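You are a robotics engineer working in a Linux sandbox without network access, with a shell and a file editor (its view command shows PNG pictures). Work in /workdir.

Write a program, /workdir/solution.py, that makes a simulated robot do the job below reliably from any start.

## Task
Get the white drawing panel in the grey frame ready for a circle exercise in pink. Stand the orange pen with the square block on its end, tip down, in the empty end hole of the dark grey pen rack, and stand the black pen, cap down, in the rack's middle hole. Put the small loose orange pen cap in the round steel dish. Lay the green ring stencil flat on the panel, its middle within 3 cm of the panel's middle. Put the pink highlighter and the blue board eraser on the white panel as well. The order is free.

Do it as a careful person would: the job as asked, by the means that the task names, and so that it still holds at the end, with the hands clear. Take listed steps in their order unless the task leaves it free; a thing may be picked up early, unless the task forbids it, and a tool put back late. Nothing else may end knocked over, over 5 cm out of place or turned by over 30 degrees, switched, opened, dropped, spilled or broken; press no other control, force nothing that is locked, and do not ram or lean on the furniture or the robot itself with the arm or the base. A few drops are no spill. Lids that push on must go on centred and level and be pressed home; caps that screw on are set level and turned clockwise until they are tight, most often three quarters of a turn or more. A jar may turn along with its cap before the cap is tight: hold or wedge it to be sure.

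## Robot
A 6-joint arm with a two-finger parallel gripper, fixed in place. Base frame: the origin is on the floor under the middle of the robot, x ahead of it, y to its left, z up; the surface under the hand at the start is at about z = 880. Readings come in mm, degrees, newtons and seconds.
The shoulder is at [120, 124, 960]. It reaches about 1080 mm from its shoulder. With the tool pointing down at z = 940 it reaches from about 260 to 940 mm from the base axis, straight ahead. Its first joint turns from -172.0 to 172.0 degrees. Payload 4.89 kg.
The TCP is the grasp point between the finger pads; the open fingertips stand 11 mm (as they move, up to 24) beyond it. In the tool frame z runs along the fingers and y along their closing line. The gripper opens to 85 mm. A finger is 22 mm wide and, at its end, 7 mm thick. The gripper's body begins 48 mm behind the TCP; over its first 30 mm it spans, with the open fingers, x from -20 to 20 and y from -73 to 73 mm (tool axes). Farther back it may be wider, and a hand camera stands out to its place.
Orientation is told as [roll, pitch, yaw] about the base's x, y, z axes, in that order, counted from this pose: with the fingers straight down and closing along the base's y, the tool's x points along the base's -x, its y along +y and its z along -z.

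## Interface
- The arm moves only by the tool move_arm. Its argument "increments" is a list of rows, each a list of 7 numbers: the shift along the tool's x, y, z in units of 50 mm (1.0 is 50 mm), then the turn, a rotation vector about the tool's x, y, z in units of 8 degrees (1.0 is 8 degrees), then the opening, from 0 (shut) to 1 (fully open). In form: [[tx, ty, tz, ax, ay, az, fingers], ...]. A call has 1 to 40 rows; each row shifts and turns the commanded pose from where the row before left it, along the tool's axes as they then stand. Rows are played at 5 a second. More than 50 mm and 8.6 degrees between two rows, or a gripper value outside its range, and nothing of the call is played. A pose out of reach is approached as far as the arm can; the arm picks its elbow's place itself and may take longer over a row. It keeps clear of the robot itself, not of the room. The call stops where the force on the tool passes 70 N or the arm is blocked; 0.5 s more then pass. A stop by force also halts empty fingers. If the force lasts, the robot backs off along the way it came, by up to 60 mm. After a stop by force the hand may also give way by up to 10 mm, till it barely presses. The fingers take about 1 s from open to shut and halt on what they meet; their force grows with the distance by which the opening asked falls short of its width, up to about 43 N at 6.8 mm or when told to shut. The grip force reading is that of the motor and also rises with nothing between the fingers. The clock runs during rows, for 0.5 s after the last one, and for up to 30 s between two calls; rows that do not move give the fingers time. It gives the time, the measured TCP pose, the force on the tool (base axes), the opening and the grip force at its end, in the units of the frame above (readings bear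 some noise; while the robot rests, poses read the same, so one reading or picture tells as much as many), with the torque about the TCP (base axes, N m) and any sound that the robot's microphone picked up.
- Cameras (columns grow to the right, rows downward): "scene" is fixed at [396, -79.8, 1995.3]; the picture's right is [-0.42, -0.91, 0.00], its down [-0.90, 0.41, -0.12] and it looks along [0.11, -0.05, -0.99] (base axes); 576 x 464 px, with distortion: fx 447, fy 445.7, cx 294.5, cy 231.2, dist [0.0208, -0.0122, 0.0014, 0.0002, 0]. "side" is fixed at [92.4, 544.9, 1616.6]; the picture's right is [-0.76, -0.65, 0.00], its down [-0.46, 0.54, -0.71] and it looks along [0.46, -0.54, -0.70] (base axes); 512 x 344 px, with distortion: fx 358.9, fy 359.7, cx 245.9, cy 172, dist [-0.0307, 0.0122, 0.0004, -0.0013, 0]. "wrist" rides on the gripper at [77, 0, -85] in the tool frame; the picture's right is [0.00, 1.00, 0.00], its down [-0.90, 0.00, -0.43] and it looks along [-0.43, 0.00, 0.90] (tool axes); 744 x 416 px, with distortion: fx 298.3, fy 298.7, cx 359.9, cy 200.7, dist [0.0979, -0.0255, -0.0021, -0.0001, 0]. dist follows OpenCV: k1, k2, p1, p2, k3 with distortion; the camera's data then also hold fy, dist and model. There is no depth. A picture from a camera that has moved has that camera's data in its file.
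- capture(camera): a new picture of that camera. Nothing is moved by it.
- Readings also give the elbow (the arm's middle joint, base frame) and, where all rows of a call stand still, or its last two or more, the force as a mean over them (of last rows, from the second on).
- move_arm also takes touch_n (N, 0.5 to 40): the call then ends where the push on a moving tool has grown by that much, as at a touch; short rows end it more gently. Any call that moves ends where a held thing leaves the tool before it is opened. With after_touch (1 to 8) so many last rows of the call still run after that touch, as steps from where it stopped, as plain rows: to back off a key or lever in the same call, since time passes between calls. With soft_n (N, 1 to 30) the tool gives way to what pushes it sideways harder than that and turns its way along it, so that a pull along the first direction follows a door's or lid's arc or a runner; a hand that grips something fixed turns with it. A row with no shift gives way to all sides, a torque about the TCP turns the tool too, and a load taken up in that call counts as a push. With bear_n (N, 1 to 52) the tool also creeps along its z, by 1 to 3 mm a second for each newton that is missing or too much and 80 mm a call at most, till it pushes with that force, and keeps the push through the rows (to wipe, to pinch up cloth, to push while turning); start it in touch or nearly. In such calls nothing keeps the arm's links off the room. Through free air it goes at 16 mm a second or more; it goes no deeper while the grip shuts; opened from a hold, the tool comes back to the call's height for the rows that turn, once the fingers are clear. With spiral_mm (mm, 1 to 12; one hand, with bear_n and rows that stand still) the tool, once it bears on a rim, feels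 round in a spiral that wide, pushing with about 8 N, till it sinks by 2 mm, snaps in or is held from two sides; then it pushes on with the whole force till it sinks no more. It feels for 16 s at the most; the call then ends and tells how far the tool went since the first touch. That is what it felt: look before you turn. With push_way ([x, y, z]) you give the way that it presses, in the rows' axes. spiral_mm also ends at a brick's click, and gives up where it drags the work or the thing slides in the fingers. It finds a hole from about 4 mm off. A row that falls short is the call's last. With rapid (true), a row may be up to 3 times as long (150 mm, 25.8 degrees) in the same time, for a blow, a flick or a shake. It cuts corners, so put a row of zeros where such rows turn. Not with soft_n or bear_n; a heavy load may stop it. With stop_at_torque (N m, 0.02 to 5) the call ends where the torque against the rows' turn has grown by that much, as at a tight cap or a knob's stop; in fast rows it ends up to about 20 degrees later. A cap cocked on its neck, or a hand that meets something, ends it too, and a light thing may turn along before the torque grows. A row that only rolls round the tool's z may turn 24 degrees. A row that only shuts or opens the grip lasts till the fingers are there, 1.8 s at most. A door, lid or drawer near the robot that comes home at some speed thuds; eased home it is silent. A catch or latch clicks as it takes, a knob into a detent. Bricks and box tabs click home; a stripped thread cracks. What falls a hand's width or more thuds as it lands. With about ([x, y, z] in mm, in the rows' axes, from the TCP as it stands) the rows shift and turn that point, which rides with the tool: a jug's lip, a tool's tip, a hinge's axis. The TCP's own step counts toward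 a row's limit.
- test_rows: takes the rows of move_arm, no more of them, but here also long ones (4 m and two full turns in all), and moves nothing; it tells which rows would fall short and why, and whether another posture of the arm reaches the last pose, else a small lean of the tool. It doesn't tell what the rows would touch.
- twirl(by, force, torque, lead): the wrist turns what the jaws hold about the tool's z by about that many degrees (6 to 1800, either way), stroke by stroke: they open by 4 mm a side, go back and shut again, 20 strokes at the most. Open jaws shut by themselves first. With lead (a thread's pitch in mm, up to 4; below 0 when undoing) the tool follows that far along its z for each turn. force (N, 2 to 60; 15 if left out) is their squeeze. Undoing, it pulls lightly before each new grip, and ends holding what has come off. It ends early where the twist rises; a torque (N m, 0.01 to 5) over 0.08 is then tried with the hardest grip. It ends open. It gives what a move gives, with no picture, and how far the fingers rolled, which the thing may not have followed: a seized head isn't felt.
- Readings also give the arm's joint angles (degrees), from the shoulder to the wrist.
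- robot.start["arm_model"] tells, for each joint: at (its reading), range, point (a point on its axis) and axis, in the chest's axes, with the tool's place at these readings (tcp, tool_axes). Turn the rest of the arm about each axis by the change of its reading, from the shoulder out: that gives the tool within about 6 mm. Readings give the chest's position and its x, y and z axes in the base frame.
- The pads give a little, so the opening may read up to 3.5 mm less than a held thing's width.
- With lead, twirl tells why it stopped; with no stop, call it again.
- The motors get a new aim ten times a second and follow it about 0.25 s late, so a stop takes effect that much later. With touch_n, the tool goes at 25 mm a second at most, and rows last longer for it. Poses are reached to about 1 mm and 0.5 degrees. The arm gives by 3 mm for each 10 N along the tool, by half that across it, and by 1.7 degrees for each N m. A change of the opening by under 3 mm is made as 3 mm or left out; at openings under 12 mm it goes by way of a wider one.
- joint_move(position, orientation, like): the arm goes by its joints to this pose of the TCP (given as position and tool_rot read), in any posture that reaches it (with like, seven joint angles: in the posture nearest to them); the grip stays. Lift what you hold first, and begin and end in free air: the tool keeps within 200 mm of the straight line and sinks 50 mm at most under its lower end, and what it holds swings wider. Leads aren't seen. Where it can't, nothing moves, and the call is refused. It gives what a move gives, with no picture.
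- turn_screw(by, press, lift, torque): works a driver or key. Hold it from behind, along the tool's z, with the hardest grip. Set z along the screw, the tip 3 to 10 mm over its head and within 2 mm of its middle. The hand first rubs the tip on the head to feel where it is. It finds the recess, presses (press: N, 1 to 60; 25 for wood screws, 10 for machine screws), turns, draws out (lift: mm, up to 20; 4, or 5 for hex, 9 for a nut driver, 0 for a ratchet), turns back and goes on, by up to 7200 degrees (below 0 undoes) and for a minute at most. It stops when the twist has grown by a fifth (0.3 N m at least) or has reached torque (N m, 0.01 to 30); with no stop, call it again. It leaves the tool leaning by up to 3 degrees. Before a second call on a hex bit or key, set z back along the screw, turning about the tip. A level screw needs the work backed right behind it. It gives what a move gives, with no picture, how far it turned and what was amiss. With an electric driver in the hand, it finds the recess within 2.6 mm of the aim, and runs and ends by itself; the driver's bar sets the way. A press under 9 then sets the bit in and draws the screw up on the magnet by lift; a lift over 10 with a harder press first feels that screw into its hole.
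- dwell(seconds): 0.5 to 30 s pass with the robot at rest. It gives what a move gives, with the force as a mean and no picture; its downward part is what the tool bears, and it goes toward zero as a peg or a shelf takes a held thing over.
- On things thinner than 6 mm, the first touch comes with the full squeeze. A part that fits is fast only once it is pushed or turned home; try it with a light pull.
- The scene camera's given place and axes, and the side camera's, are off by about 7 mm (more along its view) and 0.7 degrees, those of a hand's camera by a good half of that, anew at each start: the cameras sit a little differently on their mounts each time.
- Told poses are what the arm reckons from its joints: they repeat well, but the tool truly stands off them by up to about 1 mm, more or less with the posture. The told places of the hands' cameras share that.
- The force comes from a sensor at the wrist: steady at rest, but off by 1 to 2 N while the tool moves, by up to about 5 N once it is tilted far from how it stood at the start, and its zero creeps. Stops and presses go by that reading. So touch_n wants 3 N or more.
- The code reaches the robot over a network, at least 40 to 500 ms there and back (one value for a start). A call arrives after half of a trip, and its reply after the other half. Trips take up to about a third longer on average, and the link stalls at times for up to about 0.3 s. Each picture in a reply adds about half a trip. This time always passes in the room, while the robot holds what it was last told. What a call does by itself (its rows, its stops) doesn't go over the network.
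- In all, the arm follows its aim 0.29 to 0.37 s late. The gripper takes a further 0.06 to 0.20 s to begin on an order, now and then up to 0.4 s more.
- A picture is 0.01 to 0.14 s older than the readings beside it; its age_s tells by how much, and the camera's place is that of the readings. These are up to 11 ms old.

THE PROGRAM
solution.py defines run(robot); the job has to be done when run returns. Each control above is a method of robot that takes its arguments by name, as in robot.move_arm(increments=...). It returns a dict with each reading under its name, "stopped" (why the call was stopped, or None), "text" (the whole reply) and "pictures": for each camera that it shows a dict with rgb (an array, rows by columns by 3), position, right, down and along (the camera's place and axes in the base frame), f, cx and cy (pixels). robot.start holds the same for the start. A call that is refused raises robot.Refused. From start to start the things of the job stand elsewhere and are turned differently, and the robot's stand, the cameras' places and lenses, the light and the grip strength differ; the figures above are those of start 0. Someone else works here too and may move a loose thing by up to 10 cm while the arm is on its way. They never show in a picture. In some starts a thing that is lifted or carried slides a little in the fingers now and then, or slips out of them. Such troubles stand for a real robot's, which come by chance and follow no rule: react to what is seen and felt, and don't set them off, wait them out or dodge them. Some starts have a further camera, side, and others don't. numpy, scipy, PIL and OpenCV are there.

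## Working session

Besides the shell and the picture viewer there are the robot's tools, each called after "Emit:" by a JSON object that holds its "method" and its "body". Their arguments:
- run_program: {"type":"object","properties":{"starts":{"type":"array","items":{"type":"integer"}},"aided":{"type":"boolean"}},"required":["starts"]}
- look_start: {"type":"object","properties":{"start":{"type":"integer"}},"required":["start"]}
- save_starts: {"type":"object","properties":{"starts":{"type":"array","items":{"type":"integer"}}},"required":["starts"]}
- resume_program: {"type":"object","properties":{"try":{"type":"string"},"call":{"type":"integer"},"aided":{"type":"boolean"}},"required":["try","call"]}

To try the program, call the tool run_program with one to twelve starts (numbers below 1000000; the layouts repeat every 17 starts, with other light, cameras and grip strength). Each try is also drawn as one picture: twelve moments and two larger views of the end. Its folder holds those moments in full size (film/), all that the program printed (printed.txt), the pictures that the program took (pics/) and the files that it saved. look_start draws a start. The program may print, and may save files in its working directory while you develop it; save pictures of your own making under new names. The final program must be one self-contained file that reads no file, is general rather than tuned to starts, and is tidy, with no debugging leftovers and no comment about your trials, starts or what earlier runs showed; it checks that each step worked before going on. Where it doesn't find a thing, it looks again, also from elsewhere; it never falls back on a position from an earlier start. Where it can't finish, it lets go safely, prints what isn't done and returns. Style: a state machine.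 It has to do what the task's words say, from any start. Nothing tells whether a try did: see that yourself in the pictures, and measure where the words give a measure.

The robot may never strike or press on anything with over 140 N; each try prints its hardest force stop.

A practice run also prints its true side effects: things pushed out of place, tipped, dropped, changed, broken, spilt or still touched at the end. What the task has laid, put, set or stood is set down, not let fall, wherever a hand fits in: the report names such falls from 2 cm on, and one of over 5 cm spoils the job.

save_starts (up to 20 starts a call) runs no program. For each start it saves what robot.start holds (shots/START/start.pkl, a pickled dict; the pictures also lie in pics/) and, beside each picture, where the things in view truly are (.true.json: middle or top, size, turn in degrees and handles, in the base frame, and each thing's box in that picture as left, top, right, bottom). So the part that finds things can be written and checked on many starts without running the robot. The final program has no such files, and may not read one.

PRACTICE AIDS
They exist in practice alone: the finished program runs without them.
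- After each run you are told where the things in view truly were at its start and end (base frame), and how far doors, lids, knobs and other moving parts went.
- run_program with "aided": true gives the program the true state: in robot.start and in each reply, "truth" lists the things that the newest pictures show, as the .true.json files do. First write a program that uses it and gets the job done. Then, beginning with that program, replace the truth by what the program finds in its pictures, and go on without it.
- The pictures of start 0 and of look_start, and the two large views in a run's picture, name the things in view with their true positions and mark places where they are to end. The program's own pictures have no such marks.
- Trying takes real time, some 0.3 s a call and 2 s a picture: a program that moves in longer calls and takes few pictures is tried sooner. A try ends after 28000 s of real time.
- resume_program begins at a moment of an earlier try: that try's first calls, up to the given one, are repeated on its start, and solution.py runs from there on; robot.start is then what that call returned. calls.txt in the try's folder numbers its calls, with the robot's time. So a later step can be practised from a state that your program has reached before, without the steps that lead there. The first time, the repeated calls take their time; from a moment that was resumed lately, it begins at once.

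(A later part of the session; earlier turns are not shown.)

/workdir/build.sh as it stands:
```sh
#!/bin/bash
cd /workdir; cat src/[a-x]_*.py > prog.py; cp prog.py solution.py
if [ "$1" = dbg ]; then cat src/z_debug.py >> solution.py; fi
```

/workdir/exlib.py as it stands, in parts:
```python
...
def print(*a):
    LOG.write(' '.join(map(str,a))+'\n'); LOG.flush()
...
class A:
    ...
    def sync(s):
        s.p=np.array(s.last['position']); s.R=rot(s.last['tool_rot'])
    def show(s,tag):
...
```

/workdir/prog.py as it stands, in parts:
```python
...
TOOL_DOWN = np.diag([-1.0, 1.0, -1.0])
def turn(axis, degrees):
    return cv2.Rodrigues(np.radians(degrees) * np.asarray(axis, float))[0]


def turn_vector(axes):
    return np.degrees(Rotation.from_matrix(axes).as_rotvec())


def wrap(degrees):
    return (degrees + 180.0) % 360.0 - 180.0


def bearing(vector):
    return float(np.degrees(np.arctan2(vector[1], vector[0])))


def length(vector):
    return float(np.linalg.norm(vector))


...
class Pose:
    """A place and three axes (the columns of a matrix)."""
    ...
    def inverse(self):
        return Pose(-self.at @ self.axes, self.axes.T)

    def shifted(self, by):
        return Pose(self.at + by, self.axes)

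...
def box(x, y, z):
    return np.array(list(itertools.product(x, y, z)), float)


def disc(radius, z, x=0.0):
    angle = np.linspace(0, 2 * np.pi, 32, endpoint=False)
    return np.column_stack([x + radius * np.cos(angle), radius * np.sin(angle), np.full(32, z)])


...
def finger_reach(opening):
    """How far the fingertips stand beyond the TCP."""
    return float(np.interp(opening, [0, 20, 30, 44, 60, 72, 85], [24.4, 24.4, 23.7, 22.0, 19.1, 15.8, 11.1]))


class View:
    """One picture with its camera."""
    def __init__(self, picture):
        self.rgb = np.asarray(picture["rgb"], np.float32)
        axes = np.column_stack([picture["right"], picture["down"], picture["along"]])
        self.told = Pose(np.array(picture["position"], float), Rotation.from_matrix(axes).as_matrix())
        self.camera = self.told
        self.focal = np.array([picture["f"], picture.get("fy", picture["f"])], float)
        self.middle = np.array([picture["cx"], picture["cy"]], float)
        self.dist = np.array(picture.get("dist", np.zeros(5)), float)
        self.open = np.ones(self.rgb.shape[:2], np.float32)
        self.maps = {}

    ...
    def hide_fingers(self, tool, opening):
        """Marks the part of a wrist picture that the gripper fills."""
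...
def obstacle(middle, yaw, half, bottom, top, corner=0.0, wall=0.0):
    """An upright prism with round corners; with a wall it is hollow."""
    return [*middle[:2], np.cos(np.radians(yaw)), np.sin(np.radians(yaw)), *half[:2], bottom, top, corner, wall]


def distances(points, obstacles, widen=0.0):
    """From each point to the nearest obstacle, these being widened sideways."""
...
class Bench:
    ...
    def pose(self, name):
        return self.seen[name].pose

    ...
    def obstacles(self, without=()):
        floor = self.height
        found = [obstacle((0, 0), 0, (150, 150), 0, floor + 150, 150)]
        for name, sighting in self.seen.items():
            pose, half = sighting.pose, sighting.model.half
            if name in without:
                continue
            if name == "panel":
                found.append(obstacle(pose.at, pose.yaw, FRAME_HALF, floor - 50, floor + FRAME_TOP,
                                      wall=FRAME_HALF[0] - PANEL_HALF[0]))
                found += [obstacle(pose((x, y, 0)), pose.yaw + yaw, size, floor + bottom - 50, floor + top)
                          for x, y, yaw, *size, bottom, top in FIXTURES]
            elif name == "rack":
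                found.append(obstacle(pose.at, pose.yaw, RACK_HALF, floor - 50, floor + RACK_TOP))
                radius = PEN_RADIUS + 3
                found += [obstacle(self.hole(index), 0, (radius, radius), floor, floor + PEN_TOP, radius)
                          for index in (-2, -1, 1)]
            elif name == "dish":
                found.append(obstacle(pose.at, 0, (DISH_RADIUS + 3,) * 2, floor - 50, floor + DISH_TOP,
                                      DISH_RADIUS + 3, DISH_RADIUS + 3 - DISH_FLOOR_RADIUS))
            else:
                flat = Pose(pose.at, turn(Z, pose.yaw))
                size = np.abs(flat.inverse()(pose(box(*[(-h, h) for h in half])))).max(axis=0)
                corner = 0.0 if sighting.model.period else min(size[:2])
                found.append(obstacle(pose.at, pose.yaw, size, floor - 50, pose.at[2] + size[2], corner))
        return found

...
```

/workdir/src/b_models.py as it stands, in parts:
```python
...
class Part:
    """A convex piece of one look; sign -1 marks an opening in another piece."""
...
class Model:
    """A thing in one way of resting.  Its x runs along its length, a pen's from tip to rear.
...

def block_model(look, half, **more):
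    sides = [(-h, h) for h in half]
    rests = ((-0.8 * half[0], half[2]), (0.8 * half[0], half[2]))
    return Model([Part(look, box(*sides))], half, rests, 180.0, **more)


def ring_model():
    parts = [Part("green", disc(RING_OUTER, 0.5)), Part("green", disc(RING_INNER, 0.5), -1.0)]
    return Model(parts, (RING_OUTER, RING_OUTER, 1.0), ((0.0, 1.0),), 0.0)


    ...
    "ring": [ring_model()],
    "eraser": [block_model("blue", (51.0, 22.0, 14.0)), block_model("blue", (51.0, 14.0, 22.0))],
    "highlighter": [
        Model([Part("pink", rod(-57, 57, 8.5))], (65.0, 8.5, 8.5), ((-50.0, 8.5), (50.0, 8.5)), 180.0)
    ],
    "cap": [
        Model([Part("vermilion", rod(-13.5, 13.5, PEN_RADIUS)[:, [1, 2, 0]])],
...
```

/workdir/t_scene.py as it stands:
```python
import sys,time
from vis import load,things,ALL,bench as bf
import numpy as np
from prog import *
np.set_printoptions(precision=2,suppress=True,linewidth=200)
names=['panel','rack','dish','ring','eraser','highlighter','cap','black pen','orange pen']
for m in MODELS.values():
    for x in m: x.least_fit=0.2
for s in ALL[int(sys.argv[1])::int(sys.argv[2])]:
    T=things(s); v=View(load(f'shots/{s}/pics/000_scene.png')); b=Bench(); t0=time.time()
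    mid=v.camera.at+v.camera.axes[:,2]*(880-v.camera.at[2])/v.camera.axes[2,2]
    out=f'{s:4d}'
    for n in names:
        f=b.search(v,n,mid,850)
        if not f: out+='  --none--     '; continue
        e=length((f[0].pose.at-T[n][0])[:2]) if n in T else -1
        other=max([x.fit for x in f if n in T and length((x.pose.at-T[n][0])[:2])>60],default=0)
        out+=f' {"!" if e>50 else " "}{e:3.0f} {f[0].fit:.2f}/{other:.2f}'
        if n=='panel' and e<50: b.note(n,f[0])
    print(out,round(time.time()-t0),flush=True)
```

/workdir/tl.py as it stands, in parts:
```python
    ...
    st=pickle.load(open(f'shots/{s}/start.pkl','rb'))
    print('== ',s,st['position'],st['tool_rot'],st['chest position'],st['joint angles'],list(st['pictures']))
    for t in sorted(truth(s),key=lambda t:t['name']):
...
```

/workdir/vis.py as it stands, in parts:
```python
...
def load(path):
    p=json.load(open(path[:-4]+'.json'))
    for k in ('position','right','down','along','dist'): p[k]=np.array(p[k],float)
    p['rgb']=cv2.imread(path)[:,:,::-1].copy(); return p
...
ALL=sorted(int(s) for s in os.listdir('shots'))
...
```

View /workdir/v/b.png

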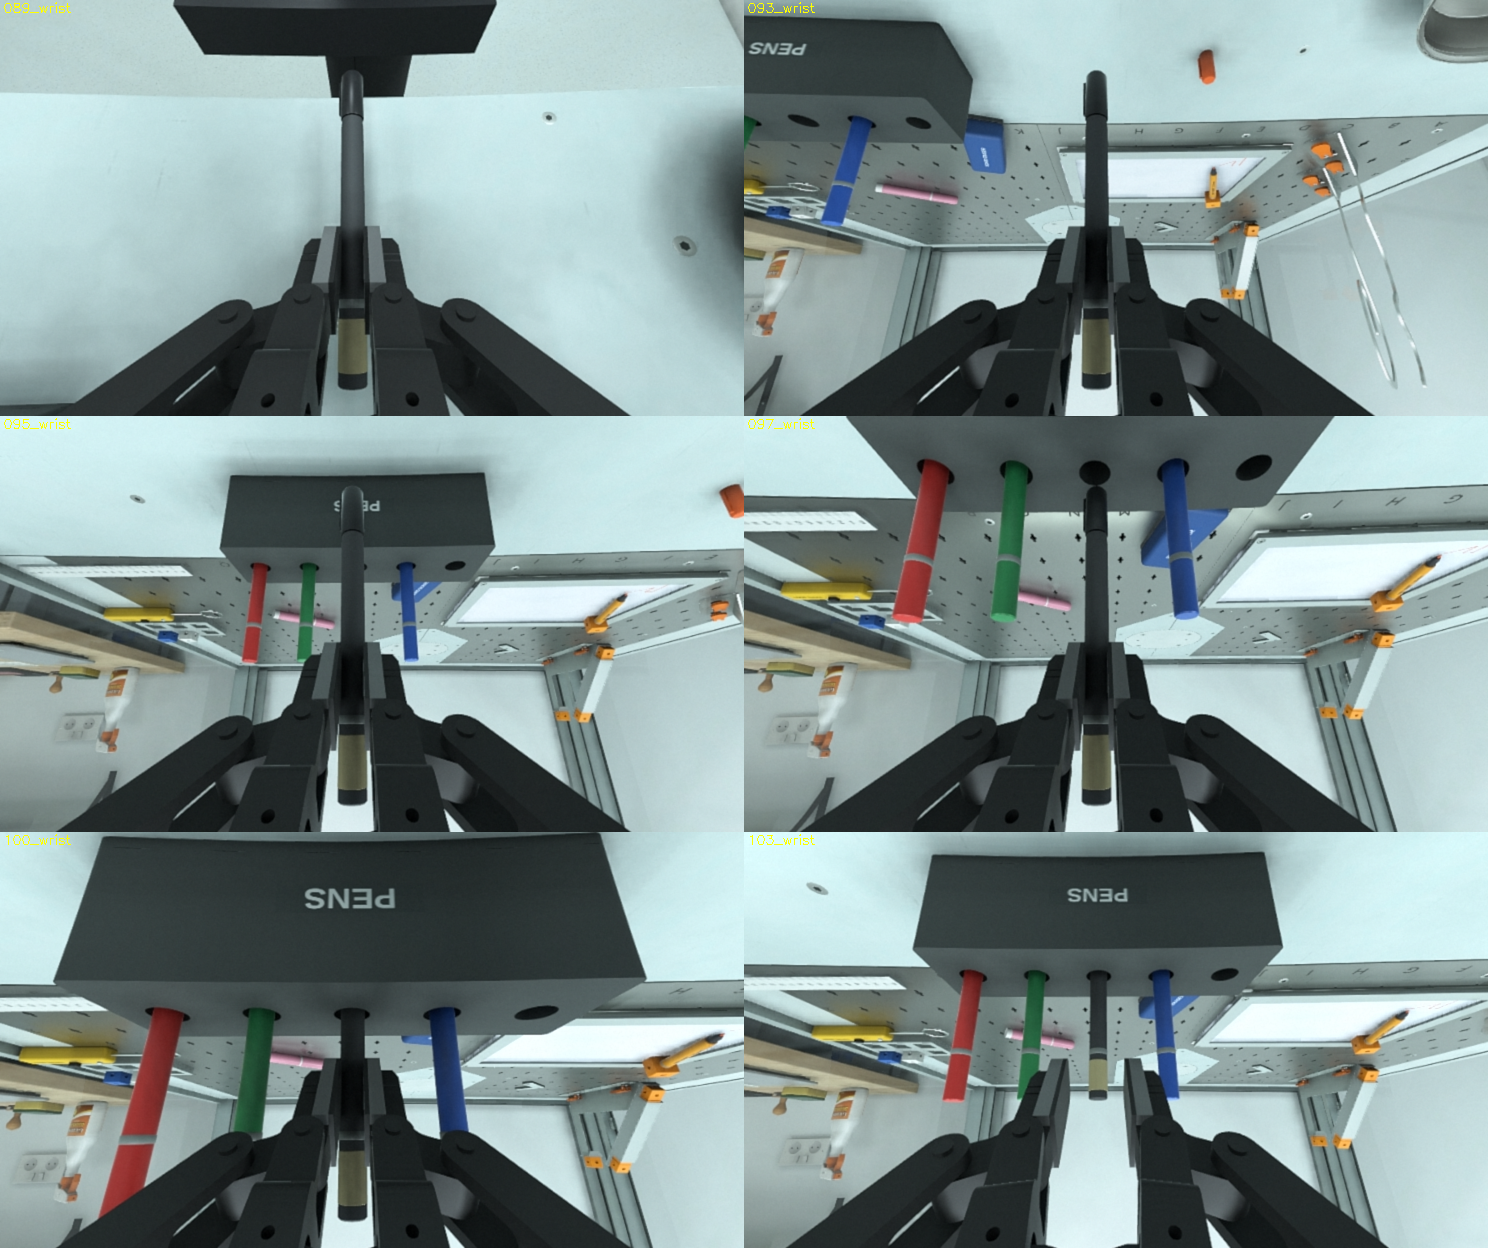

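```bash
cd /workdir; cat > src/e_arm.py <<'E'
# --------------------------------------------------------------------------
# The arm's shape, and ways that keep it clear
# --------------------------------------------------------------------------

SHOULDER = np.array([60.0, 0.0, 960.0])
SIDE_OFFSET, UPPER_ARM, FOREARM, WRIST_LINK, TOOL_LENGTH = 134.0, 425.0, 392.0, 100.0, 242.0
JOINT_RANGES = np.array([(-166, 166), (-90, 108), (14, 158), (-60, 265), (20, 160), (-170, 170)])
LINK_RADIUS = 62.0
FULL_OPENING = 85.0


def posture(at, axes):
    """The joint angles for a series of tool poses, and points along the arm's outer links."""
    def dot(first, second):
        return np.sum(first * second, axis=-1)

    pointing = axes[:, :, 2]
    wrist = at - TOOL_LENGTH * pointing - SHOULDER
    aside = np.arcsin(SIDE_OFFSET / np.maximum(np.hypot(wrist[:, 0], wrist[:, 1]), SIDE_OFFSET))
    swing = np.arctan2(wrist[:, 1], wrist[:, 0]) - aside
    ahead = np.column_stack([np.cos(swing), np.sin(swing), 0 * swing])
    side = np.cross(Z, ahead)
    link = np.cross(pointing, side)
    link /= np.linalg.norm(link, axis=1, keepdims=True) + 1e-9
    end = wrist - WRIST_LINK * link - SIDE_OFFSET * side
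    bend = np.arccos(np.clip((dot(end, end) - UPPER_ARM ** 2 - FOREARM ** 2) / (2 * UPPER_ARM * FOREARM), -1, 1))
    lean = np.arctan2(dot(end, ahead), end[:, 2]) - np.arctan2(FOREARM * np.sin(bend),
                                                               UPPER_ARM + FOREARM * np.cos(bend))
    nod = lean + bend + np.arctan2(link[:, 2], dot(link, ahead))
    spin = np.arctan2(dot(link, axes[:, :, 1]), -dot(link, axes[:, :, 0]))
    joints = np.degrees(np.column_stack([swing, lean, bend, nod, np.arccos(dot(pointing, side)), spin]))
    elbow = UPPER_ARM * (np.sin(lean)[:, None] * ahead + np.cos(lean)[:, None] * Z)
    points = [wrist, wrist - 40 * pointing, wrist - WRIST_LINK * link, wrist - 1.3 * WRIST_LINK * link,
              end + 65 * side, end - 35 * side] + [end + share * (elbow - end) for share in np.arange(0, 1.1, 0.2)]
    return joints, np.stack(points, axis=1) + SHOULDER


def hand_shape(opening):
    """Balls (x, y, z, radius) that fill the gripper and its camera, in the tool's frame."""
    tip, inner = finger_reach(opening), opening / 2
    pad = [(x, inner + 3.5, tip - back, 4.0) for x in (-7, 0, 7) for back in (4, 12, 21, 30)]
    links = [(x, y, z, 12.0) for x in (-8, 8) for y, z in
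             [(inner + 11, tip - 42), *np.linspace((inner + 18, tip - 56), (60, -80), 4), (35, -80)]]
    finger = np.array(pad + links)
    body = [(0, 0, -88, 40), (0, 0, -125, 46), (0, 0, -165, 46), (0, 0, -205, 48),
            (82, 0, -96, 32), (50, 0, -110, 28)]
    return np.vstack([finger, finger * (1, -1, 1, 1), body])


def hull(model):
    """Points on the outside of a thing."""
    x, y, z = model.half
    if not model.period:
        return np.vstack([disc(x, -z)[::2], disc(x, z)[::2]])
    return box(np.linspace(-x, x, 11), (-y, y), (-z, z))


@dataclass
class Room:
    """What a hand of some shape has to keep clear of, and by how much sideways and in height."""

    obstacles: list
    floor: float
    shape: np.ndarray
    sideways: float
    above: float

    def slack(self, at, axes):
        """By how much a series of tool poses is clear; far below 0 if one is out of reach."""
        joints, links = posture(at, axes)
        if np.any((joints < JOINT_RANGES[:, 0]) | (joints > JOINT_RANGES[:, 1])):
            return -1e3
        if np.abs(np.diff(joints, axis=0)).max(initial=0) > 180:
            return -1e3
        balls = np.concatenate([np.einsum("nij,kj->nki", axes, self.shape[:, :3]) + at[:, None], links], axis=1)
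        radii = np.concatenate([self.shape[:, 3], np.full(links.shape[1], LINK_RADIUS)])
        apart = distances(balls, self.obstacles, self.sideways - self.above) - radii - self.above
        return min(apart.min(), (balls[..., 2] - radii).min() - self.floor + 2.0)

    def fits(self, *poses):
        return self.slack(np.array([pose.at for pose in poses]), np.array([pose.axes for pose in poses])) > 0


class Move:
    """The tool's way from one pose to another.

    A station on it has five numbers: the place of the foot (a point that rides
    with the tool), and the shares of the turn about the vertical and of the lean.
    """

    def __init__(self, start, goal, foot=(0.0, 0.0, 0.0)):
        self.foot = np.array(foot, float)
        self.first, self.last = start(foot), goal(foot)
        self.yaw, goal_yaw = self.unwound_yaw(start), self.unwound_yaw(goal)
        self.swing = goal_yaw - self.yaw
        self.stance = turn(Z, -self.yaw) @ start.axes
        self.lean = turn_vector(turn(Z, -goal_yaw) @ goal.axes @ self.stance.T)

    @staticmethod
    def unwound_yaw(pose):
        """The tool's yaw, counted so that going from one to another keeps the last joint in range."""
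        joints = posture(pose.at[None], pose.axes[None])[0][0]
        rough = joints[0] - joints[-1]
        return rough + wrap(bearing(pose.axes[:, 1]) - 90 - rough)

    def poses(self, stations, step, turn_step):
        """Places and axes along the stations; each stretch starts and ends gently."""
        series = [np.array(stations[:1], float)]
        for first, second in zip(stations, stations[1:]):
            change = np.subtract(second, first)
            angle = abs(change[3] * self.swing) + abs(change[4]) * length(self.lean)
            steps = max((length(change[:3]) + np.radians(angle) * length(self.foot)) / step, angle / turn_step)
            if steps > 0.005:
                shares = np.cumsum([0.4] + [1.0] * int(np.ceil(steps - 0.8)) + [0.4])
                series.append(first + np.outer(shares / shares[-1], change))
        series = np.vstack(series)
        swings = Rotation.from_rotvec(np.radians(np.outer(self.yaw + series[:, 3] * self.swing, Z)))
        axes = (swings * Rotation.from_rotvec(np.radians(np.outer(series[:, 4], self.lean)))).as_matrix()
        axes = axes @ self.stance
        return series[:, :3] - axes @ self.foot, axes

    def straight(self):
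        return [(*self.first, 0, 0), (*self.last, 1, 1)]

    def by_way_of(self, corners, height):
        """Level through the corners; from the last of them on at the goal's height, if that is greater."""
        places = np.array([self.first[:2], *corners, self.last[:2]])
        covered = np.cumsum([0, *np.linalg.norm(np.diff(places, axis=0), axis=1) + 1e-6])
        level = [(*place, height, share, 0) for place, share in zip(places[:-1], covered / covered[-1])]
        top = max(height, self.last[2])
        rest = [(*places[-2], top, level[-1][3], 1), (*places[-1], top, 1, 1), (*self.last, 1, 1)]
        if top == height:
            rest = rest[1:]
        return [(*self.first, 0, 0)] + level + rest

    def detours(self, heights):
        """Ways round, those that are short and low first."""
        along = (self.last - self.first)[:2]
        across = np.array([-along[1], along[0]]) / (length(along) + 1e-6)
        options = [[]]
        for offset in (0, 60, -60, 120, -120, 190, -190, 280, -280):
            for shares in ((0.2,), (0.4,), (0.6,), (0.8,), (0.1, 0.6), (0.3, 0.9)):
                options.append([self.first[:2] + share * along + offset * across for share in shares])

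        def cost(stations):
            feet = np.array(stations)[:, :3]
            raised = np.maximum(feet[1:, 2] - min(heights), 0) / 25.0
            return np.linalg.norm(np.diff(feet, axis=0), axis=1) @ (1 + raised) + 15 * len(stations)

        return sorted((self.by_way_of(corners, height) for corners in options for height in heights), key=cost)

    def first_clear(self, room, ways):
        """The first way that is clear, or no tighter than at its start."""
        least = min(room.slack(*self.poses(ways[0][:1], 1, 1)) - 1.0, 0.0)
        for stations in ways:
            if all(room.slack(*self.poses(stations, step, 0.4 * step)) > max(least, -40.0) for step in (70, 12)):
                return stations
        return None


# --------------------------------------------------------------------------
# The robot
# --------------------------------------------------------------------------


class Setback(Exception):
    """A step did not work out."""


class Arm:
    """Moves the robot along poses and takes its pictures."""

    def __init__(self, robot):
        self.robot = robot
        self.reading = robot.start
        self.asked = FULL_OPENING
        self.mount_error = Pose(np.zeros(3), np.eye(3))

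    @property
    def tool(self):
        axes = Rotation.from_euler("xyz", self.reading["tool_rot"], degrees=True).as_matrix() @ TOOL_DOWN
        return Pose(np.array(self.reading["position"], float), axes)

    @property
    def opening(self):
        return float(self.reading["opening"])

    def play(self, steps, **options):
        """Tells whether the steps ended at a touch; any other stop is a setback."""
        rows = [[*map(float, step), self.asked / FULL_OPENING] for step in steps]
        self.reading = self.robot.move_arm(increments=rows, **options)
        stopped = self.reading["stopped"]
        if stopped and not (options and "as was asked" in stopped):
            raise Setback(stopped)
        return bool(stopped)

    def follow(self, at, axes, **options):
        for first in range(1, len(at), 36):
            steps, here = [], self.tool
            for there in map(Pose, at[first:first + 36], axes[first:first + 36]):
                change = here.inverse() @ there
                shift, spin = change.at / 50.0, turn_vector(change.axes) / 8.0
                parts = int(max(length(shift), length(spin))) + 1
                steps += [np.concatenate([shift, spin]) / parts] * parts
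                here = there
            if self.play((steps + [np.zeros(6)] * 2)[:40], **options):
                return True
        if length(self.tool.at - at[-1]) > 8.0 and not options:
            raise Setback("the arm fell short of a pose")
        return False

    def go(self, goal):
        move = Move(self.tool, goal)
        self.follow(*move.poses(move.straight(), 44, 7.2))

    def lower(self, by):
        """Lowers the tool slowly, and tells whether it touched something."""
        move = Move(self.tool, self.tool.shifted(-by * Z))
        return self.follow(*move.poses(move.straight(), 3.5, 7.2), touch_n=4.0)

    def set_opening(self, opening):
        self.asked = opening
        self.play([np.zeros(6)] * 3)

    def look(self, camera="wrist"):
        self.reading = {**self.reading, **self.robot.capture(camera=camera)}
        view = View(self.reading["pictures"][camera])
        if camera == "wrist":
            view.camera = view.told @ self.mount_error
            view.hide_fingers(self.tool, self.opening)
        return view


E
python3 - <<'E'
import re
p='/workdir/src/b_models.py'; s=open(p).read()
a=s.index('def block_model'); b=s.index('def ring_model')
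s=s[:a]+s[b:]
s=s.replace('''    "eraser": [block_model("blue", (51.0, 22.0, 14.0)), block_model("blue", (51.0, 14.0, 22.0))],
''','''    "eraser": [
        Model([Part("blue", box((-49.5, 49.5), (-20.5, 20.5), (-7.0, 13.0)))],
              (51.0, 22.0, 14.0), ((-40.0, 14.0), (40.0, 14.0)), 180.0, least_fit=0.4)
    ],
''')
open(p,'w').write(s)
p='/workdir/src/d_cell.py'; s=open(p).read()
s=s.replace("obstacle((0, 0), 0, (150, 150), 0, floor + 150, 150)","obstacle((30, 0), 0, (150, 150), 0, floor + 130, 150)")
open(p,'w').write(s)
E
./build.sh; export OMP_NUM_THREADS=1 OPENBLAS_NUM_THREADS=1; cat > t_k.py <<'E'
import pickle,re,numpy as np
from prog import *
from vis import ALL
np.set_printoptions(precision=1,suppress=True,linewidth=200)
err=[]
for s in ALL:
    st=pickle.load(open(f'shots/{s}/start.pkl','rb'))
    class R: start=st
    t=Arm(R).tool; err.append(posture(t.at[None],t.axes[None])[0][0]-np.delete(st['joint angles'],2))
print(np.abs(err).max(0))
E
python3 t_k.py; ls runs/005_start0; tail -5 runs/005_start0/calls.txt; grep -n "joint" runs/00[2-5]_start0/printed.txt | head
```

```text
[0.1 0.1 0.1 0.1 0.1 0.1]
calls.txt
film
film.png
log.txt
pics
printed.txt
solution.py
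78 148.3 s capture
79 150.3 s move_arm
80 152.0 s move_arm
81 152.3 s capture
82 152.8 s capture
runs/002_start0/printed.txt:10:joint angles: [-25.6, -4.7, 0.0, 93.4, 88.7, 90.0, -25.6]
runs/002_start0/printed.txt:12:joints allow a turn about the tool's z of: [200.0, -150.0]
runs/002_start0/printed.txt:15:['stopped', 'text', 'time', 'position', 'tool_rot', 'contact_force', 'moment', 'opening', 'grasp_force', 'joint angles', 'elbow', "joints allow a turn about the tool's z of", 'chest position', 'chest axes', 'pictures']
runs/002_start0/printed.txt:25:joint angles: [-25.6, -4.7, 0.0, 93.5, 88.8, 90.0, -25.6]
runs/002_start0/printed.txt:27:joints allow a turn about the tool's z of: [200.0, -150.0]
runs/002_start0/printed.txt:30:{'stopped': None, 'text': 'would fall short: row 1 (row 1: joint 3 at its end (1 is at the shoulder); short by 168.0 mm and 0.0 degrees; no clear posture reaches the last pose from here)', 'would fall short': 'row 1 (row 1: joint 3 at its end (1 is at the shoulder); short by 168.0 mm and 0.0 degrees; no clear posture reaches the last pose from here)', 'pictures': {}}
runs/002_start0/printed.txt:58:joint angles: [-28.2, -3.6, 0.0, 85.1, 81.5, 89.9, -118.1]
```

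```bash
cd /workdir; export OMP_NUM_THREADS=1 OPENBLAS_NUM_THREADS=1; sed -i "s/^names=.*/names=['panel','eraser']/" t_scene.py; (python3 t_scene.py 0 2 > o1.txt &  python3 t_scene.py 1 2 > o2.txt; wait); paste o1.txt o2.txt
```

```text
   0    5 0.80/0.36    5 0.72/0.00 2	   1    7 0.88/0.36    7 0.91/0.00 2
   2   28 0.85/0.52   23 0.88/0.00 2	   3    8 0.88/0.42   10 0.68/0.00 2
   4    3 0.71/0.31   13 0.85/0.00 2	   5   10 0.84/0.33   12 0.87/0.00 2
   6   10 0.89/0.36    7 0.91/0.00 2	   7   11 0.93/0.44    9 0.90/0.00 2
   8    8 0.84/0.32    8 0.83/0.00 2	   9   23 0.88/0.53   19 0.85/0.00 2
  10   11 0.92/0.36   10 0.89/0.00 2	  11    4 0.80/0.47    8 0.89/0.00 2
  12   15 0.90/0.57   15 0.73/0.00 2	  13    9 0.97/0.40    7 0.92/0.00 2
  14   21 0.88/0.45   19 0.89/0.00 2	  15   15 0.84/0.36   17 0.90/0.00 2
  16   13 0.79/0.56   15 0.92/0.00 2	 100   16 0.90/0.55   18 0.88/0.00 2
 101   14 0.84/0.46   12 0.91/0.00 2	 102   26 0.85/0.49   23 0.92/0.00 2
 103    3 0.88/0.45    2 0.88/0.00 2	 104    4 0.78/0.26    1 0.62/0.00 2
 105   13 0.88/0.56   12 0.64/0.00 2	 106    7 0.87/0.53    6 0.89/0.00 2
 107   16 0.87/0.37    9 0.89/0.00 2	 108   16 0.84/0.43   15 0.80/0.00 2
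 109   12 0.90/0.37    8 0.71/0.00 2	 110    5 0.85/0.61    6 0.81/0.00 2
 111   21 0.84/0.39   17 0.91/0.00 2	 112   18 0.88/0.42   17 0.88/0.00 2
 113   20 0.84/0.40   21 0.90/0.00 2	 114   14 0.89/0.48   13 0.86/0.00 2
 115   10 0.90/0.35   10 0.90/0.00 1	 116    4 0.87/0.41    8 0.79/0.00 2
 117   14 0.85/0.45   12 0.88/0.00 2	 118   11 0.80/0.47   15 0.89/0.00 2
 119   27 0.89/0.57   30 0.91/0.00 2	 120   22 0.91/0.70   26 0.91/0.00 2
 121   16 0.88/0.49   13 0.73/0.00 2	 122   22 0.86/0.57   21 0.73/0.00 2
 123   12 0.88/0.39    9 0.91/0.00 2	 124   13 0.87/0.49   13 0.72/0.00 2
 125   13 0.85/0.43    6 0.91/0.00 2	 126    6 0.90/0.46   10 0.87/0.00 2
 127    8 0.84/0.35    6 0.88/0.00 2	 128   18 0.88/0.49   18 0.91/0.00 1
 129    5 0.88/0.49    5 0.90/0.00 2	 130    4 0.82/0.35    4 0.90/0.00 2
 131   15 0.87/0.45   13 0.90/0.00 2	 132    9 0.88/0.43    8 0.75/0.00 2
 133   13 0.90/0.49   10 0.72/0.00 2	 134   19 0.88/0.56   20 0.89/0.00 2
 135   22 0.90/0.50   15 0.93/0.00 2	 136   14 0.86/0.38   13 0.92/0.00 2
 137    5 0.88/0.52    7 0.90/0.00 2	 138   18 0.84/0.55   21 0.86/0.00 2
 139    1 0.86/0.50    4 0.80/0.00 2	
```

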